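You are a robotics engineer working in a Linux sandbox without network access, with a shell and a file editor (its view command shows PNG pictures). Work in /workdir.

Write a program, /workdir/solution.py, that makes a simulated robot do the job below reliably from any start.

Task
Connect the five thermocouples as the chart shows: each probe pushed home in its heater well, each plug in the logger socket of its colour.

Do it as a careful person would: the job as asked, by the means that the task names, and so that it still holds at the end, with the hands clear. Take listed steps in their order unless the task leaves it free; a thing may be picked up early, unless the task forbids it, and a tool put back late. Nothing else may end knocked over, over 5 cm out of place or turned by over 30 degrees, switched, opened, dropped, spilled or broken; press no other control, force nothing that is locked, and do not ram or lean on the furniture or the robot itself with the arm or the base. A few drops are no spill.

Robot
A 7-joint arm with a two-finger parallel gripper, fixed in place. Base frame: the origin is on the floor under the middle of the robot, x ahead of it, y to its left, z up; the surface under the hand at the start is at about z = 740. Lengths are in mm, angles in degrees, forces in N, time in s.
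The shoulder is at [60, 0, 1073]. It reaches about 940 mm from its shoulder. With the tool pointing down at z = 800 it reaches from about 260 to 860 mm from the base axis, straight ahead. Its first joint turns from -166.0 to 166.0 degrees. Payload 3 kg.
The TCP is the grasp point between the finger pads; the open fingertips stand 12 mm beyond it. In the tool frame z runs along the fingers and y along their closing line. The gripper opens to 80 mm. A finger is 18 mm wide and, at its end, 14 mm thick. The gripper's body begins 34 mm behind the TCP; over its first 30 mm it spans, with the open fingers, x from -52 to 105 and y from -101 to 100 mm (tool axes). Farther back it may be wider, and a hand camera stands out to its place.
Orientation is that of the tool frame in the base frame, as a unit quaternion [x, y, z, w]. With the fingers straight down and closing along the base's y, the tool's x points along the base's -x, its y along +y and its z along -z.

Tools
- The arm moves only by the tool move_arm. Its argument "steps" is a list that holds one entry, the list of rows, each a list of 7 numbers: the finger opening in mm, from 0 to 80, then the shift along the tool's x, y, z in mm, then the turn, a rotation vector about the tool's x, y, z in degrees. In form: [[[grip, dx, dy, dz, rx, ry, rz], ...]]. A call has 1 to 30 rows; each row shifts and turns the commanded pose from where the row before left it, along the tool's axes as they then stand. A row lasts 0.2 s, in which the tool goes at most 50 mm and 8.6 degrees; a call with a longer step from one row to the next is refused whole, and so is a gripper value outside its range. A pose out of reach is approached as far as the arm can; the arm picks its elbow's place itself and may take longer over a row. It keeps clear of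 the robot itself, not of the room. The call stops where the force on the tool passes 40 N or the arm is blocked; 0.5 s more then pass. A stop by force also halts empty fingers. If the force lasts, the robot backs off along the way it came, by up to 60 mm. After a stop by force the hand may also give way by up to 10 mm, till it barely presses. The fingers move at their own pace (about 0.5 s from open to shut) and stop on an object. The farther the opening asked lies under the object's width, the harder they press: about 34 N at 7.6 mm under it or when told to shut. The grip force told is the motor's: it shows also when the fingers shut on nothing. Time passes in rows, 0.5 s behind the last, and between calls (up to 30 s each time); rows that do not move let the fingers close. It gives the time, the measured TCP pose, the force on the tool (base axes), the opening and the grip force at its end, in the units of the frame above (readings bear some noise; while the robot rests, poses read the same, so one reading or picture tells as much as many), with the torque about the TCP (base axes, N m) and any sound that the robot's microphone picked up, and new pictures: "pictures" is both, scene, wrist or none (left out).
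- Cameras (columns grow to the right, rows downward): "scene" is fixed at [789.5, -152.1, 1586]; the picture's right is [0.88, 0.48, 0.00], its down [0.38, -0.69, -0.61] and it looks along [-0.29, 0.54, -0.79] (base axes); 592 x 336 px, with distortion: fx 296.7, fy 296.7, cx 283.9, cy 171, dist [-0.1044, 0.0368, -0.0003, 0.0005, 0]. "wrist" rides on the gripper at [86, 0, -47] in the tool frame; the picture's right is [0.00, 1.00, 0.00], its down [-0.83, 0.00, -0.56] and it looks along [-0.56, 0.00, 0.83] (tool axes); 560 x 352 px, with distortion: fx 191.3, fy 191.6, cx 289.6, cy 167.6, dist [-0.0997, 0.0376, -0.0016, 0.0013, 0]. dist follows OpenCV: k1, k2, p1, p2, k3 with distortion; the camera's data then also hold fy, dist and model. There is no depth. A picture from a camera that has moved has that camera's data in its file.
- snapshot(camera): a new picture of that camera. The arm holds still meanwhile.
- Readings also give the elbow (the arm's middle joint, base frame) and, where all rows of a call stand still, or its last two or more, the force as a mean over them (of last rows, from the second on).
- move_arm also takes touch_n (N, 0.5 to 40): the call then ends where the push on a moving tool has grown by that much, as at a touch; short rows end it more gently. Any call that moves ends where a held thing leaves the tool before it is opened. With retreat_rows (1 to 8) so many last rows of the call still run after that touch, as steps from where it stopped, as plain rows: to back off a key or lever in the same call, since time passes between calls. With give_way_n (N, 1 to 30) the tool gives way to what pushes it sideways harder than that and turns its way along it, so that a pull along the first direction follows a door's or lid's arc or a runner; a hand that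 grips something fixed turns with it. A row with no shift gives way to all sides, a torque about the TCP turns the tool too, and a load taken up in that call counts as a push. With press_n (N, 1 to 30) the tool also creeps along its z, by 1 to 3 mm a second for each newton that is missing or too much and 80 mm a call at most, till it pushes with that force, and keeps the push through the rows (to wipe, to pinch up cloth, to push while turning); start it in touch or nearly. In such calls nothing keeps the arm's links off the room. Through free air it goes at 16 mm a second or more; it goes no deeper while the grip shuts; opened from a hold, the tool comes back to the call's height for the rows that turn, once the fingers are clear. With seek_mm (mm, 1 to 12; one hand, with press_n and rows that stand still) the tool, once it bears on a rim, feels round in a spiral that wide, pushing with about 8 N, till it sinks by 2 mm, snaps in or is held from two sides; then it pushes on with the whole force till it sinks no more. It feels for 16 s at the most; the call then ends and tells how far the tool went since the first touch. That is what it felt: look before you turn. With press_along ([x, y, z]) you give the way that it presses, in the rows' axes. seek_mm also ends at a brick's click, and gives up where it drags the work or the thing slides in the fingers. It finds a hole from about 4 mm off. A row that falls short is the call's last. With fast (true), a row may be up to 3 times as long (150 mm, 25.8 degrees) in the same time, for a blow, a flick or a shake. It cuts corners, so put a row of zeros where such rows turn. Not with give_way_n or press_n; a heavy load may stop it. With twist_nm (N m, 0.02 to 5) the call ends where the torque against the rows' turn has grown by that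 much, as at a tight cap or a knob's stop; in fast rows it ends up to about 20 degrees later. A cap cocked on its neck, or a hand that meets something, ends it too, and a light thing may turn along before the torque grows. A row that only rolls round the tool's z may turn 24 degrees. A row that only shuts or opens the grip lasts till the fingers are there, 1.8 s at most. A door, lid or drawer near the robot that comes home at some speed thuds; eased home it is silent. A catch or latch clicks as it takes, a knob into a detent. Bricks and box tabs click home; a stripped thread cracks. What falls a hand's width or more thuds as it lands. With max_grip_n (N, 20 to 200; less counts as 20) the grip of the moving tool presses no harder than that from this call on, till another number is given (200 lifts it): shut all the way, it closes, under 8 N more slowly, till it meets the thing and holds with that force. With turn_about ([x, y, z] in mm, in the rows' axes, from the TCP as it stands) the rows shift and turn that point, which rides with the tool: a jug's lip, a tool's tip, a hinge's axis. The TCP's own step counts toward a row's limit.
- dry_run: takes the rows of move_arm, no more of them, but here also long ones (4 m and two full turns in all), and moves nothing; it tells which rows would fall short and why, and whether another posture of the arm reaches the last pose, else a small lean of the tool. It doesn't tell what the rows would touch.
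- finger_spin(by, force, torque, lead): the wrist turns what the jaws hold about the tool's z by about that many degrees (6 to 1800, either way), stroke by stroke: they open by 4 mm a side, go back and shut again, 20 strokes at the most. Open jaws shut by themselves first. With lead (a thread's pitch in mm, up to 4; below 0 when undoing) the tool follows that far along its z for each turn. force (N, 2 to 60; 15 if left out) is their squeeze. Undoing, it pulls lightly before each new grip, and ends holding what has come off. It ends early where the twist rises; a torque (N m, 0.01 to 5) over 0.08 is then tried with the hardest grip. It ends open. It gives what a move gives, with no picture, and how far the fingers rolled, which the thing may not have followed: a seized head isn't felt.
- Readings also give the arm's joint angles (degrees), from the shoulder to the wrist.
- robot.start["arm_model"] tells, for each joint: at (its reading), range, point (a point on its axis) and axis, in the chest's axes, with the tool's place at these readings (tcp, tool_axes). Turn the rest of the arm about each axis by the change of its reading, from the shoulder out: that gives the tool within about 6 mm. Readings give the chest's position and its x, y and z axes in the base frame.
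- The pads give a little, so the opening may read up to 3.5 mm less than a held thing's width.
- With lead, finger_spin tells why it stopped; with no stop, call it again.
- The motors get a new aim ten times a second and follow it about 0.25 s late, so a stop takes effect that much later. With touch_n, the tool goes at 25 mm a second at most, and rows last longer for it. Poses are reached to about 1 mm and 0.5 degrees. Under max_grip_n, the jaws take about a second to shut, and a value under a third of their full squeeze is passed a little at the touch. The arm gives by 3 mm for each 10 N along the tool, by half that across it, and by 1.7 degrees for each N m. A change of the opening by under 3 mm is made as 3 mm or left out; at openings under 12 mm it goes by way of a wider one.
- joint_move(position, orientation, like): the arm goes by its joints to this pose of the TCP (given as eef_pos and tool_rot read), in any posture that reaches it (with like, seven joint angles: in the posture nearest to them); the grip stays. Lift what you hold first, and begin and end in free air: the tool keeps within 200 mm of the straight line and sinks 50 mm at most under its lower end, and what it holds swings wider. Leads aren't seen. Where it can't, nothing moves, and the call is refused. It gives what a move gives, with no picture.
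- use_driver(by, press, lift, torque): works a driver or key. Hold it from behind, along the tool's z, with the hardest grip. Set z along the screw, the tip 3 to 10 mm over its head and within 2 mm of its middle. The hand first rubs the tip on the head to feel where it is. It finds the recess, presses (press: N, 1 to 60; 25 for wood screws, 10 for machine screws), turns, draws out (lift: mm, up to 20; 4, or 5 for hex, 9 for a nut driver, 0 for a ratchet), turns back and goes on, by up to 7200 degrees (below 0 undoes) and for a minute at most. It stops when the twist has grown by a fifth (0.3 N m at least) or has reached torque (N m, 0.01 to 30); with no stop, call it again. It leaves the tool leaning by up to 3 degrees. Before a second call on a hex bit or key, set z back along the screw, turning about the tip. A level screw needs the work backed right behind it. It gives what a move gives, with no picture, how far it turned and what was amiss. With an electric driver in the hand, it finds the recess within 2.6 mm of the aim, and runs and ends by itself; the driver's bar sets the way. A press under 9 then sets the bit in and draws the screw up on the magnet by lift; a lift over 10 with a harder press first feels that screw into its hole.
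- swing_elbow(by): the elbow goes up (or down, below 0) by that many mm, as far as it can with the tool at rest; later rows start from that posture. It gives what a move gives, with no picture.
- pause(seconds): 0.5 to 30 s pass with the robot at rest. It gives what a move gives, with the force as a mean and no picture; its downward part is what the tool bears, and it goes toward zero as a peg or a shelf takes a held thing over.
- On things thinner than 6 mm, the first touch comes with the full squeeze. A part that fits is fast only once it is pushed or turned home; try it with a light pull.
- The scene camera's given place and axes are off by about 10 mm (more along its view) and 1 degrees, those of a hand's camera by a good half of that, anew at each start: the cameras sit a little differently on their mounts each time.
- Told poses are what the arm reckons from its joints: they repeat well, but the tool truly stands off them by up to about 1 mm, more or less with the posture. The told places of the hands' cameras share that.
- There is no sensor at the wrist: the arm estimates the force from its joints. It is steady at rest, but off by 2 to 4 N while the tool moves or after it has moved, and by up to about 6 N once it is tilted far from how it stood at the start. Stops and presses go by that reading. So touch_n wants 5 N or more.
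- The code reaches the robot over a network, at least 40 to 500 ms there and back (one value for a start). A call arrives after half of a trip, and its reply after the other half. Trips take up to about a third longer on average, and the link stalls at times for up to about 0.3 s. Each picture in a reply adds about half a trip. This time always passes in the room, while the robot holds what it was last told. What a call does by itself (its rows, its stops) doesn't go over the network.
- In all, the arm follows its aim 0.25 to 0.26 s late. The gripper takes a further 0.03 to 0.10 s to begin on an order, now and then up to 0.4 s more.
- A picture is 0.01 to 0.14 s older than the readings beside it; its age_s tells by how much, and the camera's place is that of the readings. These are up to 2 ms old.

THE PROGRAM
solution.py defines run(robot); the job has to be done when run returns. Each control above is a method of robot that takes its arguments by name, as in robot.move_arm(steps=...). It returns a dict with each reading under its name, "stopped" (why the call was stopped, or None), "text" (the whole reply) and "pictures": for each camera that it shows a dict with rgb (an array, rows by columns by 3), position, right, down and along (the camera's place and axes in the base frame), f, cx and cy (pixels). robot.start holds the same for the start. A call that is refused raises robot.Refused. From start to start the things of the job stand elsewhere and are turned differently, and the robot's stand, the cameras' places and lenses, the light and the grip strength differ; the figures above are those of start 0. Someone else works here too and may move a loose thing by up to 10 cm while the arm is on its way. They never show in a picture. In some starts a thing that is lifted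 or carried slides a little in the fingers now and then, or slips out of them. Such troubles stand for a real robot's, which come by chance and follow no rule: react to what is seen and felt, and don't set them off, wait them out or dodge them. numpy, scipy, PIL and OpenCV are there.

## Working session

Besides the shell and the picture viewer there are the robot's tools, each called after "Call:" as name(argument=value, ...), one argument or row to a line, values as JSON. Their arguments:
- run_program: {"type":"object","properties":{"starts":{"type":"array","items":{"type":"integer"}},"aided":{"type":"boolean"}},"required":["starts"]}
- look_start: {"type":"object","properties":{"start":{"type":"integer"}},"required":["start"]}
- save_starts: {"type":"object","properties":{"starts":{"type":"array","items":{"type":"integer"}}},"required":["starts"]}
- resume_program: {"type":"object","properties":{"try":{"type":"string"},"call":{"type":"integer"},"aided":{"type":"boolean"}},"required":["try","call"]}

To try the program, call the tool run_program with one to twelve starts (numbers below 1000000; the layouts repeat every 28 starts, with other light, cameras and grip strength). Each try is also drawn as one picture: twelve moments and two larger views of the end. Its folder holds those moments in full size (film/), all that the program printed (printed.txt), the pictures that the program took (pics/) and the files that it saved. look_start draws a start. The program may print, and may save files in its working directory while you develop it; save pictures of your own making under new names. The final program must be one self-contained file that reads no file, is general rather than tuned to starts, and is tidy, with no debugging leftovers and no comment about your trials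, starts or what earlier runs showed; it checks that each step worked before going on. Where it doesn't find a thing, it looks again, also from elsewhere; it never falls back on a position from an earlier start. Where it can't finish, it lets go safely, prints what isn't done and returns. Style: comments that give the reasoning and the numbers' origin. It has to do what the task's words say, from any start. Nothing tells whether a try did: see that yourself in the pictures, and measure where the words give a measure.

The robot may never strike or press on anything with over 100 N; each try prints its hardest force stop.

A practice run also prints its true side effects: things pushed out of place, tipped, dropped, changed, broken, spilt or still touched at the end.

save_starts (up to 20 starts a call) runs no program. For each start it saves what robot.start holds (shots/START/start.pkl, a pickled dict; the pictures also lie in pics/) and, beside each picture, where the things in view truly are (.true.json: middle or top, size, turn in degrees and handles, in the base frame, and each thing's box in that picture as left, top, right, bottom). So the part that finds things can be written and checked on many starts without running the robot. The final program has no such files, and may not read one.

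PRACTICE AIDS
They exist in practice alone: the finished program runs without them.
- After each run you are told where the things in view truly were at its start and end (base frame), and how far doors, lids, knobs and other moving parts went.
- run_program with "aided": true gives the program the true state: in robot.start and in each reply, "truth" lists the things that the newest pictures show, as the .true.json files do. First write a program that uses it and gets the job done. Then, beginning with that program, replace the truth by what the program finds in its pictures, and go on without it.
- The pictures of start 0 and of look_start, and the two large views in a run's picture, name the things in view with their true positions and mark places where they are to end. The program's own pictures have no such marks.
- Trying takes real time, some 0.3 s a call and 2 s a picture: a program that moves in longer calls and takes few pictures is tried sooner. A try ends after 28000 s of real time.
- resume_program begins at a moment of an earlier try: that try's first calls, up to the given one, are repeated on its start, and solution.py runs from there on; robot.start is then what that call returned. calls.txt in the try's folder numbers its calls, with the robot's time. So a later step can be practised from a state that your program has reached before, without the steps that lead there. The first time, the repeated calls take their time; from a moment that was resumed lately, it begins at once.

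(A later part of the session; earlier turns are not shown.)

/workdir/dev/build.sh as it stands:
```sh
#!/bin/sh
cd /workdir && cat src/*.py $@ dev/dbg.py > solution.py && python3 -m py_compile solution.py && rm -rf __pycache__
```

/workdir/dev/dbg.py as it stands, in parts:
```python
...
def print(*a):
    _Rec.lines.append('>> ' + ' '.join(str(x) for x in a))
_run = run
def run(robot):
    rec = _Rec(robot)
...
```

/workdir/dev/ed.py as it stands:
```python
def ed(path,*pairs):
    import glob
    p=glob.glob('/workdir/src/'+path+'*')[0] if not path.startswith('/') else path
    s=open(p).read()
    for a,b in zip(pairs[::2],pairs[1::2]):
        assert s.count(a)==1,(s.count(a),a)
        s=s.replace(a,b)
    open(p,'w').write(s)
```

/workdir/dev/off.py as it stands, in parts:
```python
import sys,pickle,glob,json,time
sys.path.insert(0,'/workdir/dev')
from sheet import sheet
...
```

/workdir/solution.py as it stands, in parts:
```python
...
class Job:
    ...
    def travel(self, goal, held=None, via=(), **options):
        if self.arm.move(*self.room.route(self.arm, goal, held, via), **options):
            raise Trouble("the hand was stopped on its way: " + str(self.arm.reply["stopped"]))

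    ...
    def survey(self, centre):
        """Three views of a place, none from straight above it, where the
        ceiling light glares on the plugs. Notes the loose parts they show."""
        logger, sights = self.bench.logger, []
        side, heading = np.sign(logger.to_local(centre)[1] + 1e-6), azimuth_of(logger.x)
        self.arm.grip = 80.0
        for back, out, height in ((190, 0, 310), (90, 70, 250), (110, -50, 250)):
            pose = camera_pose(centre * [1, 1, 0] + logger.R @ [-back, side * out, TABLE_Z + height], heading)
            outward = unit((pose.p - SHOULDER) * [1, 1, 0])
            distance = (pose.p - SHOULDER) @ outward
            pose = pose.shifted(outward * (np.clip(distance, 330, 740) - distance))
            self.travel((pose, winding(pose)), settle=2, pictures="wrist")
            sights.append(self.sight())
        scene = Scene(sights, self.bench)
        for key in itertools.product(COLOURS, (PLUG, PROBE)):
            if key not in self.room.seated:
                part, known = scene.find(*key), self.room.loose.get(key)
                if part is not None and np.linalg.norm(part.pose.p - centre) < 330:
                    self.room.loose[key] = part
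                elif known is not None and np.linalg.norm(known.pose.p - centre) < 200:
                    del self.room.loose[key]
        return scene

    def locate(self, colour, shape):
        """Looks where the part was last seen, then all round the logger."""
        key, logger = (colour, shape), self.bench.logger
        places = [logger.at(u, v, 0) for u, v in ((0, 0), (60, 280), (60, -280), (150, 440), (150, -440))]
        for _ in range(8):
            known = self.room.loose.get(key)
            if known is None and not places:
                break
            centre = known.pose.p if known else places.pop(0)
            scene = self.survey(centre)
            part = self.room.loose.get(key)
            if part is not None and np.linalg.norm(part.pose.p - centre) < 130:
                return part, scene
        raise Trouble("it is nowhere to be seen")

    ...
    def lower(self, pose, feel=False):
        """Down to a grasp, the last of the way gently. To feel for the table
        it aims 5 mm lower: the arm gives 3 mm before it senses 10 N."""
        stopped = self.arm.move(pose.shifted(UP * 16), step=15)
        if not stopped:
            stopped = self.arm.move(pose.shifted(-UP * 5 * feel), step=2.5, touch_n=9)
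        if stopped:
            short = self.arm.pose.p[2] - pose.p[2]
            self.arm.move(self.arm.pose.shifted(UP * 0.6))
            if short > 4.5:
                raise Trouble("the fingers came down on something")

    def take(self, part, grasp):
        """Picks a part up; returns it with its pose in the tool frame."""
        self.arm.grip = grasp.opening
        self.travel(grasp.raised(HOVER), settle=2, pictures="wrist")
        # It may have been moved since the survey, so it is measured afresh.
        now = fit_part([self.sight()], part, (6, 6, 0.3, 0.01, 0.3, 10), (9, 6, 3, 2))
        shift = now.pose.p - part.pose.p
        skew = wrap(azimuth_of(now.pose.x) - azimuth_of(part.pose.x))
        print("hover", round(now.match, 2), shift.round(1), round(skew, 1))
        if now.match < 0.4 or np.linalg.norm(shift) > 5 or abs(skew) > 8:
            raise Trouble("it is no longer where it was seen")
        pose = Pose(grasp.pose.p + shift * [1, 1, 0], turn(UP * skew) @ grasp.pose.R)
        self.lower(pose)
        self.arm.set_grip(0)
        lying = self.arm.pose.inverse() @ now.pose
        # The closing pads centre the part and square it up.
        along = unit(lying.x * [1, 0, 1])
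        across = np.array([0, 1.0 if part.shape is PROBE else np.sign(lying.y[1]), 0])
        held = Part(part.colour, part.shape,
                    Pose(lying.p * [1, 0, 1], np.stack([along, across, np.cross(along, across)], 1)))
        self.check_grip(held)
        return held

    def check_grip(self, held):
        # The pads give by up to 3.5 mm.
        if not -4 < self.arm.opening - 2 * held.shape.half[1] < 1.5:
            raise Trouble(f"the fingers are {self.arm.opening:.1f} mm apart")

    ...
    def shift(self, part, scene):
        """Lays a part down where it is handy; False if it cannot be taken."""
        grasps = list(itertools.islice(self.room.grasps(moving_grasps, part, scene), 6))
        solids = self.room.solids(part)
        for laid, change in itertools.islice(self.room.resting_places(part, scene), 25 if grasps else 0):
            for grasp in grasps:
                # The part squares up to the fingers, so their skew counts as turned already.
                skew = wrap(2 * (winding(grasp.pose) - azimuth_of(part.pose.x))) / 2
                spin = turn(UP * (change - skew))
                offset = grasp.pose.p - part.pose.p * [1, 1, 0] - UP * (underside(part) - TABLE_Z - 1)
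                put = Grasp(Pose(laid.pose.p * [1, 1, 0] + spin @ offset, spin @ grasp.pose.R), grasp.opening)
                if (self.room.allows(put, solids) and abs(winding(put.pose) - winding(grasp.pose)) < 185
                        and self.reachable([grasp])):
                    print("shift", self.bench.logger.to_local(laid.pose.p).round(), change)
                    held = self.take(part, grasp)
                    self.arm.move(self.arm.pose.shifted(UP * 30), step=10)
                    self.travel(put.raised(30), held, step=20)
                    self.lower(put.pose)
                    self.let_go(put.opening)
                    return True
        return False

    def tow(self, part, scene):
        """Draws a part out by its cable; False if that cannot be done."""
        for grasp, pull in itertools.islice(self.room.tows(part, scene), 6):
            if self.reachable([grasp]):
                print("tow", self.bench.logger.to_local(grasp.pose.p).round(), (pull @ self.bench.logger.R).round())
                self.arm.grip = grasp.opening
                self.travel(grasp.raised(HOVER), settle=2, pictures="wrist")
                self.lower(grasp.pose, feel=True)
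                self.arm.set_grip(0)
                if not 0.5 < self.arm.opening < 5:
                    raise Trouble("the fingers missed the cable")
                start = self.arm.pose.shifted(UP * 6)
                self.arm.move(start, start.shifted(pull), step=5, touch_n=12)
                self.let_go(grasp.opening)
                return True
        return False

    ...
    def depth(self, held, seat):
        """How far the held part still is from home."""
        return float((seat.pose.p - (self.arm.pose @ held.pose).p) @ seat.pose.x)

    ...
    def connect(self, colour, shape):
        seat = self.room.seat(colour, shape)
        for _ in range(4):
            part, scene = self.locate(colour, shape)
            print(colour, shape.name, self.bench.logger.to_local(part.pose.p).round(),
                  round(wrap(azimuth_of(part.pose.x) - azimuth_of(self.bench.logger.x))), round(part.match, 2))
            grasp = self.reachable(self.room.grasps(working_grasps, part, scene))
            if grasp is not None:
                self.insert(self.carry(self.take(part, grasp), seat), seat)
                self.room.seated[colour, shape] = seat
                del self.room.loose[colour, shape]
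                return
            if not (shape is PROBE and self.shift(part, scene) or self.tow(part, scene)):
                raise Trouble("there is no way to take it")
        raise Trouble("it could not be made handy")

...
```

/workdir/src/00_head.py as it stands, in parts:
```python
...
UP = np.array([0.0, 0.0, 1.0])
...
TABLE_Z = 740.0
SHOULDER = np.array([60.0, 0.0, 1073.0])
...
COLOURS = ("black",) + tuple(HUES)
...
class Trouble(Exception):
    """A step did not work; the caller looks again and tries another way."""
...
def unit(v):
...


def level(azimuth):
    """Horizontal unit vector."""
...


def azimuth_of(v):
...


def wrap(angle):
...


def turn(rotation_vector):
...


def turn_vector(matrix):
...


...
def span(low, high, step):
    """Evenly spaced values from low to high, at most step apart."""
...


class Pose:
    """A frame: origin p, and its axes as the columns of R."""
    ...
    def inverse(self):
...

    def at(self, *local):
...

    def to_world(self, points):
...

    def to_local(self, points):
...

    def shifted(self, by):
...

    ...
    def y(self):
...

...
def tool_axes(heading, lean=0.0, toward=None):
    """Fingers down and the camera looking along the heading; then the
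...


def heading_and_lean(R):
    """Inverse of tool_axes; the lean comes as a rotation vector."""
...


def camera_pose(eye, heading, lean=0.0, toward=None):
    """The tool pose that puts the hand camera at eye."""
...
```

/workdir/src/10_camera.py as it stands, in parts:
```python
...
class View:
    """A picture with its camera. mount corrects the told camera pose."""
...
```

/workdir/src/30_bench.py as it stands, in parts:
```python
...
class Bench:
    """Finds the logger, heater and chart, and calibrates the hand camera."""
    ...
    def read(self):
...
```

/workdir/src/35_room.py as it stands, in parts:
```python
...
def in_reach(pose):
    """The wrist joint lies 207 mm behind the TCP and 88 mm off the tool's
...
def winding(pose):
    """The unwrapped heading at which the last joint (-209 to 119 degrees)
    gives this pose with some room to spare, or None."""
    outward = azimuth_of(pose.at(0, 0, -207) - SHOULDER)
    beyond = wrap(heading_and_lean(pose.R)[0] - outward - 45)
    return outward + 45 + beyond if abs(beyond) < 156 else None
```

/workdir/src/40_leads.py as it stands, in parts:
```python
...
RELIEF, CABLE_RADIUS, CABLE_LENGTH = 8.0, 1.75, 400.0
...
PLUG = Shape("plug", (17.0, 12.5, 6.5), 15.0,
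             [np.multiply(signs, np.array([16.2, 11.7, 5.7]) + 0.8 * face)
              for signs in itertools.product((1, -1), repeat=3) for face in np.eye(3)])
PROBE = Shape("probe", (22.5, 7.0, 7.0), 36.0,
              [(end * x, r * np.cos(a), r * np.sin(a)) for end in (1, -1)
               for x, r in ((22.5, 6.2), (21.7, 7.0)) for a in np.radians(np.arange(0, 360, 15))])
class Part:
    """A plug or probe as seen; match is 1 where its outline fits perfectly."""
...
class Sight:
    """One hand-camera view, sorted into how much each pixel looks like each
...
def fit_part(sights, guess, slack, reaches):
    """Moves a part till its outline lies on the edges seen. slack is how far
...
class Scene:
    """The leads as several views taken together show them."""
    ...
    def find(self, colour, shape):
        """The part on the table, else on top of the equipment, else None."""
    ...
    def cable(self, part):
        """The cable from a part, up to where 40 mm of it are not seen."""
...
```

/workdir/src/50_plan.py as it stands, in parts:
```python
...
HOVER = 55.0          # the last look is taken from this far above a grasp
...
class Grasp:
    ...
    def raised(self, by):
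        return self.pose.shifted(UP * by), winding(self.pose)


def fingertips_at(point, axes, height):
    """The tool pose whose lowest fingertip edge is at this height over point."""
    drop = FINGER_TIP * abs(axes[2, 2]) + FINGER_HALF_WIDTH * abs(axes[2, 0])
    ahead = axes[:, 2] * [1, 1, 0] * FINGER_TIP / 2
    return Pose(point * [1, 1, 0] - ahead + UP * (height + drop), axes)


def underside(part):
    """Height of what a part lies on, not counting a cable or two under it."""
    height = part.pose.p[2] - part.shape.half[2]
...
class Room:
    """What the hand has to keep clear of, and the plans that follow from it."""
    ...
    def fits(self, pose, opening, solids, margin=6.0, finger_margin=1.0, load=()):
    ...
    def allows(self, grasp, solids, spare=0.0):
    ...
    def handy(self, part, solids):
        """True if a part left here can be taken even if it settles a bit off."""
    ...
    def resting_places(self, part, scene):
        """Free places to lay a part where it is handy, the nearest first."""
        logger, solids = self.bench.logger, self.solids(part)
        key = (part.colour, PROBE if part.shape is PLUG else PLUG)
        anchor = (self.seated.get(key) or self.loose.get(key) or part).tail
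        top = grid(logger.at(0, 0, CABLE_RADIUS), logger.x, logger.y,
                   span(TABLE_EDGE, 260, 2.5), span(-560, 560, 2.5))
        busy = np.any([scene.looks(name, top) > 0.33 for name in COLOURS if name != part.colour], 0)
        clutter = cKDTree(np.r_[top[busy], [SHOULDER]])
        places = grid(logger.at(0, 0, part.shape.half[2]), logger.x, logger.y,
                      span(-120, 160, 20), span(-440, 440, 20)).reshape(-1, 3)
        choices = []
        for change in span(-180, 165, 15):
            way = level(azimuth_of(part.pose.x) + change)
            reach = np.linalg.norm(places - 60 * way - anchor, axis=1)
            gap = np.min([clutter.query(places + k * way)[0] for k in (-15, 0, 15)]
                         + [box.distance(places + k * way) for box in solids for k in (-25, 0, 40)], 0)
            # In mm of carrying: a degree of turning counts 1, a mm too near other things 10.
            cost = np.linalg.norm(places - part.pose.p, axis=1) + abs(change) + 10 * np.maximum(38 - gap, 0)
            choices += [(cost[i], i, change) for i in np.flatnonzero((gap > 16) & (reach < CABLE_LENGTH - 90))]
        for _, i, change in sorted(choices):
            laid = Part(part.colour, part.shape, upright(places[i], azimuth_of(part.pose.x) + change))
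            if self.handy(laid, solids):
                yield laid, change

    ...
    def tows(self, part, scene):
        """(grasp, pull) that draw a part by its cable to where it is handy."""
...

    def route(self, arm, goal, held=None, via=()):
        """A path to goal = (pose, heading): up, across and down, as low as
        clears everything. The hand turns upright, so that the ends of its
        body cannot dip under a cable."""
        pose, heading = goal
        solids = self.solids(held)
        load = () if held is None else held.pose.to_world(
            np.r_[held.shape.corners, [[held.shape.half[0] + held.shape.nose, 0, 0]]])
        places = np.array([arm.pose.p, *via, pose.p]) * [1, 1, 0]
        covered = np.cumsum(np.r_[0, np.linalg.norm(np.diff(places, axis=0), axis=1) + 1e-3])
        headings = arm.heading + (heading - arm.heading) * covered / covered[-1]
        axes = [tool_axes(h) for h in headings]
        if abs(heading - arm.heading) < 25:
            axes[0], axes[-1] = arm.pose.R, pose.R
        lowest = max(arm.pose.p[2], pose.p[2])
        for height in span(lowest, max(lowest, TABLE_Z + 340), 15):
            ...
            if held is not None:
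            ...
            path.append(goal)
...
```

```bash
cd /workdir && cat > src/20_arm.py <<'E'
# ---------------------------------------------------------------- the arm

def along_path(start, path, step, swing):
    """(pose, heading) from start on, at most step mm and swing degrees apart.
    A stop is a Pose, or (Pose, heading) to say which way round to turn."""
    first, heading = start
    for stop in path:
        goal, wound = stop if isinstance(stop, tuple) else (stop, heading)
        (_, lean0), (facing, lean1) = heading_and_lean(first.R), heading_and_lean(goal.R)
        change = wound + wrap(facing - wound) - heading
        # The 1.15 covers the coupling of lean and heading.
        angle = 1.15 * np.hypot(change, np.linalg.norm(lean1 - lean0))
        count = int(np.ceil(max(np.linalg.norm(goal.p - first.p) / step, angle / swing) - 1e-6))
        for t in np.arange(1, count + 1) / max(count, 1):
            yield (Pose(first.p + t * (goal.p - first.p),
                        turn(lean0 + t * (lean1 - lean0)) @ tool_axes(heading + t * change)),
                   heading + t * change)
        first, heading = goal, heading + change


class Arm:
    """Moves along paths of poses and keeps the latest readings."""

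    def __init__(self, robot):
        self.robot = robot
        self.mount = Pose(np.zeros(3), np.eye(3))
        self.grip = float(np.clip(robot.start["gripper_width"], 0, 80))
        self.heading = 0.0
        self.heard = ""
        self.take(robot.start)
        # The last joint reads 0 when the camera looks away from the shoulder.
        turned = azimuth_of(self.pose.p - SHOULDER) - self.joints[6]
        self.heading = turned + wrap(self.heading - turned)

    def take(self, reply):
        self.reply = reply
        self.pose = Pose(reply["eef_pos"], Rotation.from_quat(reply["tool_rot"]).as_matrix())
        self.force = np.array(reply["wrist_force"], float)
        self.opening = float(reply["gripper_width"])
        self.joints = np.array(reply["joint angles"], float)
        # The heading is not wrapped: it tells which way round the wrist is wound.
        self.heading += wrap(heading_and_lean(self.pose.R)[0] - self.heading)
        self.heard += str(reply.get("heard") or "")

    @property
    def here(self):
        return self.pose, self.heading

    def rows(self, path, step, swing):
        poses = [self.pose] + [pose for pose, _ in along_path(self.here, path, step, swing)]
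        steps = [a.inverse() @ b for a, b in zip(poses, poses[1:])]
        return [[float(self.grip)] + s.p.tolist() + turn_vector(s.R).tolist() for s in steps]

    def move(self, *path, step=45.0, swing=8.4, settle=0, pictures="none", **options):
        """Follows the path; returns why it was stopped, or None."""
        rows = self.rows(path, step, swing)
        rows += [[float(self.grip)] + [0.0] * 6] * max(settle, not rows)
        # 20 rows turn by under 180 degrees, so take() can follow the winding.
        size = 20 if np.abs(np.array(rows)[:, 4:]).sum() > 150 else 30
        for first in range(0, len(rows), size):
            last = first + size >= len(rows)
            self.take(self.robot.move_arm(steps=[rows[first:first + size]],
                                          pictures=pictures if last else "none", **options))
            if self.reply["stopped"]:
                break
        return self.reply["stopped"]

    def can_follow(self, *path):
        for coarse in (1, 2, 3, 5, 9):
            rows = self.rows(path, 50.0 * coarse, 8.4 * coarse)
            if len(rows) <= 30:
                break
        try:
            reply = self.robot.dry_run(steps=[rows])
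        except self.robot.Refused:
            return False
        return "row" not in str(reply.get("would fall short") or "")

    def straighten(self, pose, heading):
        """Rows let the elbow drift sideways, till the joints run into their
        limits. This goes to a pose with the elbow up again; it needs free air."""
        outward = azimuth_of(pose.p - SHOULDER)
        try:
            self.take(self.robot.joint_move(
                position=pose.p.tolist(), orientation=Rotation.from_matrix(pose.R).as_quat().tolist(),
                like=[outward, 10.0, 0.0, 120.0, 0.0, 50.0, float(outward - heading)]))
            self.heading = heading + wrap(self.heading - heading)
        except self.robot.Refused:
            print("the arm keeps its posture")

    def set_grip(self, opening, **options):
        self.grip = float(opening)
        self.move(settle=1, **options)

    def look(self, *path):
        """A hand-camera view at the path's end. Two still rows let the arm
        come to rest, as a picture is older than the pose told with it."""
        if self.move(*path, settle=2, pictures="wrist"):
            raise Trouble("the hand met something on its way to a viewpoint")
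        return self.view()

    def view(self):
        picture = (self.reply.get("pictures") or {}).get("wrist")
        if picture is None:
            picture = self.robot.snapshot(camera="wrist")["pictures"]["wrist"]
        return View(picture, self.mount, self.pose, self.opening)


E
python3 - <<'E'
import sys; sys.path.insert(0,'/workdir/dev')
from ed import ed
ed('35','''    gives this pose with some room to spare, or None."""
    outward = azimuth_of(pose.at(0, 0, -207) - SHOULDER)
    beyond = wrap(heading_and_lean(pose.R)[0] - outward - 45)
    return outward + 45 + beyond if abs(beyond) < 156 else None
''','''    gives this pose with some room to spare, or None. A hand that leans far
    gets the missing angle from the roll of the forearm."""
    outward = azimuth_of(pose.at(0, 0, -207) - SHOULDER)
    heading, lean = heading_and_lean(pose.R)
    beyond = wrap(heading - outward - 21) - 24
    return outward + 45 + beyond if beyond > -156 or np.linalg.norm(lean) > 40 else None


def upright_stop(place, heading):
    """The nearest (pose, heading) with the fingers down that the arm can take."""
    outward = azimuth_of(place - SHOULDER)
    heading = float(np.clip(heading, outward - 108, outward + 198))
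    pose = Pose(place, tool_axes(heading))
    while not in_reach(pose) and (pose.p - SHOULDER) @ level(outward) > 400:
        pose = pose.shifted(-10 * level(outward))
    return pose, heading
''')
s=open('/workdir/src/50_plan.py').read()
i=s.index('    def route(')
s=s[:i]+'''    def route(self, start, goal, opening, held=None, via=()):
        """A path between two (pose, heading): up, across and down, as low as
        clears everything. The hand turns upright, so that the ends of its
        body cannot dip under a cable."""
        (first, facing), (last, heading) = start, goal
        solids = self.solids(held)
        load = () if held is None else held.pose.to_world(
            np.r_[held.shape.corners, [[held.shape.half[0] + held.shape.nose, 0, 0]]])
        places = np.array([first.p, *via, last.p]) * [1, 1, 0]
        covered = np.cumsum(np.r_[0, np.linalg.norm(np.diff(places, axis=0), axis=1) + 1e-3])
        headings = facing + (heading - facing) * covered / covered[-1]
        lowest = max(first.p[2], last.p[2])
        for height in span(lowest, max(lowest, TABLE_Z + 340), 15):
            stops = places + UP * height
            if held is not None:
                # Rising at a slant keeps the cable slack.
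                stops[0] += min(0.7 * (height - first.p[2]), covered[1] / 2) * unit(places[1] - places[0])
            path = [upright_stop(p, h) for p, h in zip(stops, headings)]
            if abs(heading - facing) < 25:
                path[0], path[-1] = (Pose(stops[0], first.R), facing), (Pose(stops[-1], last.R), heading)
            path.append(goal)
            if all(self.fits(p, opening, solids, *((14, 14) if p.p[2] > height - 1 else (4, 1)), load)
                   for p, _ in along_path(start, path, 20, 10)):
                return path
        raise Trouble("there is no free way for the hand")

    def delivery(self, start, held):
        """The path that brings a lifted part to just before its seat."""
        logger, seat = self.bench.logger, self.seat(held.colour, held.shape)
        before = (seat.pose @ held.pose.inverse()).shifted(-seat.pose.x * (held.shape.nose + 20))
        via = ()
        if held.shape is PLUG:
            # Round the logger's corner, so that the cable stays on the table.
            u, v, _ = logger.to_local(start[0].p)
            via = [logger.at(min(u, -70), np.clip(v, -190, 190), 0)]
        else:
            before = before.shifted(-logger.x * 50)
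        return self.route(start, (before, winding(before)), 2 * held.shape.half[1], held, via)


'''
s=s.replace('''        return self.pose.shifted(UP * by), winding(self.pose)
''','''        return self.pose.shifted(UP * by), winding(self.pose)


def as_held(part, tool):
    """A part with its pose in the tool frame, once the closing pads have
    centred it and squared it up."""
    lying = tool.inverse() @ part.pose
    along = unit(lying.x * [1, 0, 1])
    across = np.array([0, 1.0 if part.shape is PROBE else np.sign(lying.y[1]), 0])
    return Part(part.colour, part.shape,
                Pose(lying.p * [1, 0, 1], np.stack([along, across, np.cross(along, across)], 1)))
''')
s=s.replace('''            cost = np.linalg.norm(places - part.pose.p, axis=1) + abs(change) + 10 * np.maximum(38 - gap, 0)
            choices += [(cost[i], i, change) for i in np.flatnonzero((gap > 16) & (reach < CABLE_LENGTH - 90))]
''','''            carried = np.linalg.norm(places - part.pose.p, axis=1)
            cost = carried + abs(change) + 10 * np.maximum(38 - gap, 0)
            choices += [(cost[i], i, change)
                        for i in np.flatnonzero((gap > 16) & (reach < CABLE_LENGTH - 90) & (carried > 35))]
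''')
open('/workdir/src/50_plan.py','w').write(s)
E
cat > src/60_job.py <<'E'
# ---------------------------------------------------------------- the job

class Job:
    def __init__(self, arm):
        self.arm = arm
        self.bench = Bench(arm)
        self.room = Room(self.bench)
        self.held = None       # the Part in the fingers, posed in the tool frame
        self.taken = None      # the Grasp that picked it up

    # -- getting about

    def go(self, *path, **options):
        stopped = self.arm.move(*path, **options)
        if stopped:
            raise Trouble("the hand was " + str(stopped))

    def route(self, goal):
        return self.room.route(self.arm.here, goal, max(self.arm.opening, self.arm.grip), self.held)

    def arrive(self, path, **options):
        """Follows a path, takes a picture and checks that the hand got there."""
        self.go(*path, settle=2, pictures=PICTURES, **options)
        miss = path[-1][0].inverse() @ self.arm.pose
        if np.linalg.norm(miss.p) > 8 or np.linalg.norm(turn_vector(miss.R)) > 4:
            raise Trouble("the arm fell short")

    # -- looking

    def sight(self):
        return Sight(self.arm.view(), self.bench, self.held is not None)

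    def views(self, eyes):
        """The scene from these camera places, of which the first is high up."""
        arm, sights = self.arm, []
        arm.grip = 80.0
        for eye in eyes:
            pose = camera_pose(eye, azimuth_of(self.bench.logger.x))
            outward = unit((pose.p - SHOULDER) * [1, 1, 0])
            distance = (pose.p - SHOULDER) @ outward
            stop = upright_stop(pose.p + outward * max(330 - distance, 0), winding(pose))
            self.go(*self.route(stop), settle=2, pictures="wrist")
            if not sights and max(abs(arm.joints[[2, 4]])) > 35:
                arm.straighten(*stop)
                arm.look()
            sights.append(self.sight())
        return Scene(sights, self.bench)

    def survey(self, centre):
        """Three views of a place, none from straight above it, where the
        ceiling light glares on the plugs. Notes the loose parts they show."""
        logger = self.bench.logger
        side = np.sign(logger.to_local(centre)[1] + 1e-6)
        scene = self.views([centre * [1, 1, 0] + logger.R @ [-back, side * out, TABLE_Z + height]
                            for back, out, height in ((190, 0, 310), (90, 70, 250), (110, -50, 250))])
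        for key in itertools.product(COLOURS, (PLUG, PROBE)):
            if key not in self.room.seated:
                part, known = scene.find(*key), self.room.loose.get(key)
                if part is not None and np.linalg.norm(part.pose.p - centre) < 330:
                    self.room.loose[key] = part
                elif known is not None and np.linalg.norm(known.pose.p - centre) < 200:
                    del self.room.loose[key]
        return scene

    def locate(self, colour, shape):
        """Looks where the part was last seen, then all round the logger."""
        key, logger = (colour, shape), self.bench.logger
        places = [logger.at(u, v, 0) for u, v in ((0, 0), (60, 280), (60, -280), (150, 440), (150, -440))]
        for _ in range(8):
            known = self.room.loose.get(key)
            if known is None and not places:
                break
            centre = known.pose.p if known else places.pop(0)
            scene = self.survey(centre)
            part = self.room.loose.get(key)
            if part is not None and np.linalg.norm(part.pose.p - centre) < 130:
                return part, scene
        raise Trouble("it is nowhere to be seen")

    # -- taking and leaving

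    def can_reach(self, grasp, part=None):
        """Whether the arm really gets to a grasp, and with the part to its seat."""
        try:
            path = self.route(grasp.raised(HOVER)) + [grasp.pose]
            if part is not None:
                held = as_held(part, grasp.pose)
                path += [grasp.raised(HOVER), *self.room.delivery(grasp.raised(HOVER), held),
                         self.room.seat(part.colour, part.shape).pose @ held.pose.inverse()]
        except Trouble:
            return False
        return self.arm.can_follow(*path)

    def hover(self, grasp):
        path = self.route(grasp.raised(HOVER))
        self.arm.grip = grasp.opening
        self.arrive(path)

    def lower(self, pose, feel=False):
        """Down to a grasp, the last of the way gently. To feel for the table
        it aims 5 mm lower: the arm gives 3 mm before it senses 10 N."""
        stopped = self.arm.move(pose.shifted(UP * 16), step=15)
        if not stopped:
            stopped = self.arm.move(pose.shifted(-UP * 5 * feel), step=2.5, touch_n=9)
        if stopped:
            short = self.arm.pose.p[2] - pose.p[2]
            self.arm.move(self.arm.pose.shifted(UP * 0.6))
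            if short > 4.5:
                raise Trouble("the fingers came down on something")

    def take(self, part, grasp):
        """Picks a part up and lifts it."""
        arm = self.arm
        self.hover(grasp)
        # It may have been moved since the survey, so it is measured afresh.
        now = fit_part([self.sight()], part, (6, 6, 0.3, 0.01, 0.3, 10), (9, 6, 3, 2))
        shift = now.pose.p - part.pose.p
        skew = wrap(azimuth_of(now.pose.x) - azimuth_of(part.pose.x))
        debug("hover", round(now.match, 2), shift.round(1), round(skew, 1))
        if now.match < 0.4 or np.linalg.norm(shift) > 5 or abs(skew) > 8:
            raise Trouble("it is no longer where it was seen")
        self.lower(Pose(grasp.pose.p + shift * [1, 1, 0], turn(UP * skew) @ grasp.pose.R))
        arm.set_grip(0)
        self.check_grip(part.shape)
        self.held, self.taken = as_held(now, arm.pose), Grasp(arm.pose, grasp.opening)
        self.go(arm.pose.shifted(UP * HOVER), step=12, settle=2, pictures=PICTURES)
        self.measure()

    def check_grip(self, shape):
        # The pads give by up to 3.5 mm.
        if not -4 < self.arm.opening - 2 * shape.half[1] < 1.5:
            raise Trouble(f"the fingers are {self.arm.opening:.1f} mm apart")

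    def measure(self):
        """Looks how the part sits in the fingers now."""
        held = self.held
        self.check_grip(held.shape)
        guess = Part(held.colour, held.shape, self.arm.pose @ held.pose)
        now = fit_part([self.sight()], guess, (5, 0.5, 3, 0.01, 4, 3), (16, 10, 6, 3, 2, 2))
        d = guess.pose.inverse() @ now.pose
        debug("held", round(now.match, 2), d.p.round(1), turn_vector(d.R).round(1), truly(self.arm, guess))

    def put_down(self, grasp):
        self.go(*self.route(grasp.raised(30)), step=20)
        self.lower(grasp.pose)
        self.let_go(grasp.opening)

    def let_go(self, opening):
        self.held = None
        self.arm.set_grip(opening)
        self.arm.move(self.arm.pose.shifted(-self.arm.pose.z * HOVER), step=12, settle=2, pictures=PICTURES)

    def recover(self):
        """Empties the hand, if possible where it took its load, and raises it."""
        arm = self.arm
        if self.held is not None and arm.opening > 1:
            try:
                return self.put_down(Grasp(self.taken.pose.shifted(UP), self.taken.opening))
            except Trouble as trouble:
                print("while laying it back:", trouble)
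        self.let_go(min(arm.opening + 12, 80) if arm.grip == 0 else arm.grip)

    # -- making a part handy

    def shift(self, part, scene):
        """Lays a part down where it is handy; False if it cannot be taken."""
        grasps = [grasp for grasp in itertools.islice(self.room.grasps(moving_grasps, part, scene), 4)
                  if self.can_reach(grasp)]
        solids = self.room.solids(part)
        for laid, change in itertools.islice(self.room.resting_places(part, scene), 25 if grasps else 0):
            for grasp in grasps:
                # The part squares up to the fingers, so their skew counts as turned already.
                skew = wrap(2 * (winding(grasp.pose) - azimuth_of(part.pose.x))) / 2
                spin = turn(UP * (change - skew))
                offset = grasp.pose.p - part.pose.p * [1, 1, 0] - UP * (underside(part) - TABLE_Z - 1)
                put = Grasp(Pose(laid.pose.p * [1, 1, 0] + spin @ offset, spin @ grasp.pose.R), grasp.opening)
                if self.room.allows(put, solids) and abs(winding(put.pose) - winding(grasp.pose)) < 185:
                    debug("shift", self.bench.logger.to_local(laid.pose.p).round(), change)
                    self.take(part, grasp)
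                    self.room.loose[part.colour, part.shape] = laid
                    self.put_down(put)
                    return True
        return False

    def tow(self, part, scene):
        """Draws a part out by its cable; False if that cannot be done."""
        for grasp, pull in itertools.islice(self.room.tows(part, scene), 6):
            if self.can_reach(grasp):
                debug("tow", self.bench.logger.to_local(grasp.pose.p).round(), (pull @ self.bench.logger.R).round())
                self.hover(grasp)
                self.lower(grasp.pose, feel=True)
                self.arm.set_grip(0)
                if not 0.5 < self.arm.opening < 5:
                    raise Trouble("the fingers missed the cable")
                start = self.arm.pose.shifted(UP * 6)
                self.arm.move(start, start.shifted(pull), step=5, touch_n=12)
                self.let_go(grasp.opening)
                return True
        return False

    # -- seating

    def depth(self, seat):
        """How far the held part still is from home."""
        return float((seat.pose.p - (self.arm.pose @ self.held.pose).p) @ seat.pose.x)

    def insert(self, seat):
        arm, way, nose = self.arm, seat.pose.x, seat.shape.nose
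        self.arrive(self.room.delivery(arm.here, self.held), step=20)
        self.measure()
        home = seat.pose @ self.held.pose.inverse()
        self.go(home.shifted(-way * (nose + 14)), step=10)
        self.go(home.shifted(-way * (nose + 4)), step=4, settle=2, pictures=PICTURES)
        self.measure()
        arm.heard = ""
        arm.move(home.shifted(-way * (nose + 3)), home.shifted(-way * (nose - 9)), step=1.2, touch_n=9)
        debug("entered", round(nose - self.depth(seat), 1), (arm.force @ seat.pose.R).round(1))
        if nose - self.depth(seat) < 4:
            arm.move(settle=5, press_n=10, seek_mm=5, press_along=(way @ arm.pose.R).tolist())
            debug("sought", round(nose - self.depth(seat), 1), arm.reply["text"][:300])
        if nose - self.depth(seat) > 2:
            arm.move(arm.pose.shifted(way * (self.depth(seat) + 8)), step=1.25, touch_n=26, pictures=PICTURES)
            debug("pushed", round(self.depth(seat), 1), (arm.force @ seat.pose.R).round(1), arm.heard)
        if "snap" not in arm.heard:
            arm.move(arm.pose.shifted(way * (self.depth(seat) - nose - 25)), step=5)
            raise Trouble("it did not snap home")
        self.let_go(2 * seat.shape.half[1] + 9)

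    def connect(self, colour, shape):
        """One step toward seating a part: seats it, or makes it handy."""
        part, scene = self.locate(colour, shape)
        debug("==", colour, shape.name, self.bench.logger.to_local(part.pose.p).round(), round(wrap(azimuth_of(part.pose.x) - azimuth_of(self.bench.logger.x))), round(part.match, 2), truly(self.arm, part))
        for grasp in itertools.islice(self.room.grasps(working_grasps, part, scene), 4):
            if self.can_reach(grasp, part):
                seat = self.room.seat(colour, shape)
                self.take(part, grasp)
                self.insert(seat)
                self.room.seated[colour, shape] = seat
                del self.room.loose[colour, shape]
                return
        if not (shape is PROBE and self.shift(part, scene) or self.tow(part, scene)):
            raise Trouble("there is no way to take it")

    def run(self):
        logger = self.bench.logger
        for side in (-1, 1):
            self.survey(logger.at(60, side * 280, 0))
        for key in itertools.product(sorted(COLOURS, key=self.bench.well_of.get), (PLUG, PROBE)):
            for _ in range(5):
                try:
                    self.connect(*key)
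                except Trouble as trouble:
                    print(f"{key[0]} {key[1].name}: {trouble}")
                    self.recover()
                if key in self.room.seated:
                    break
        self.survey(logger.at(60, 0, 0))
        self.views([logger.at(*eye) for eye in ((-130, 0, 310), (-110, 60, 210), (-110, -60, 210), (20, -60, 260), (20, 60, 260))])
        self.views([logger.at(-150, 0, 330)])
        print("seated", len(self.room.seated))


def run(robot):
    Job(Arm(robot)).run()
E
python3 - <<'E'
import sys; sys.path.insert(0,'/workdir/dev')
from ed import ed
ed('/workdir/dev/dbg.py','''_run = run
''','''debug = print
PICTURES = "both"
def truly(arm, part):
    """offset of the true part from this one, in its axes"""
    T = [t for t in (arm.reply.get('truth') or []) if part.shape.name in t['name']]
    if not T: return ''
    mid = part.pose.at((part.shape.nose - RELIEF) / 2, 0, 0)
    t = min(T, key=lambda t: np.linalg.norm(t['centre'] - mid))
    return 'T%s y%s t%s' % (((t['centre'] - mid) @ part.pose.R).round().astype(int), t.get('yaw'), t.get('tilt'))
_run = run
''')
E
python3 - <<'E'
import sys; sys.path.insert(0,'/workdir/dev')
from off import *
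L=load(11,6); print(type(L[74][2]['truth']), L[74][2]['truth'][:3])
E
dev/build.sh
```

```text
<class 'list'> [{'name': 'yellow thermocouple lead', 'centre': [714.0, 224.0, 742.0], 'corners': [[798.0, 275.0, 747.0], [777.0, 315.0, 746.0], [647.0, 170.0, 742.0], [668.0, 146.0, 742.0]], 'top_z': 747.0}, {'name': 'thermocouple plug', 'centre': [800.0, 328.0, 746.0], 'size': [25.0, 13.0, 57.0], 'yaw': -61.0, 'tilt': 90, 'foot_top_z': [740.0, 753.0]}, {'name': 'thermocouple probe', 'centre': [833.0, 297.0, 747.0], 'size': [14.0, 14.0, 89.0], 'yaw': -58.0, 'tilt': 90, 'foot_top_z': [740.0, 754.0]}]
```

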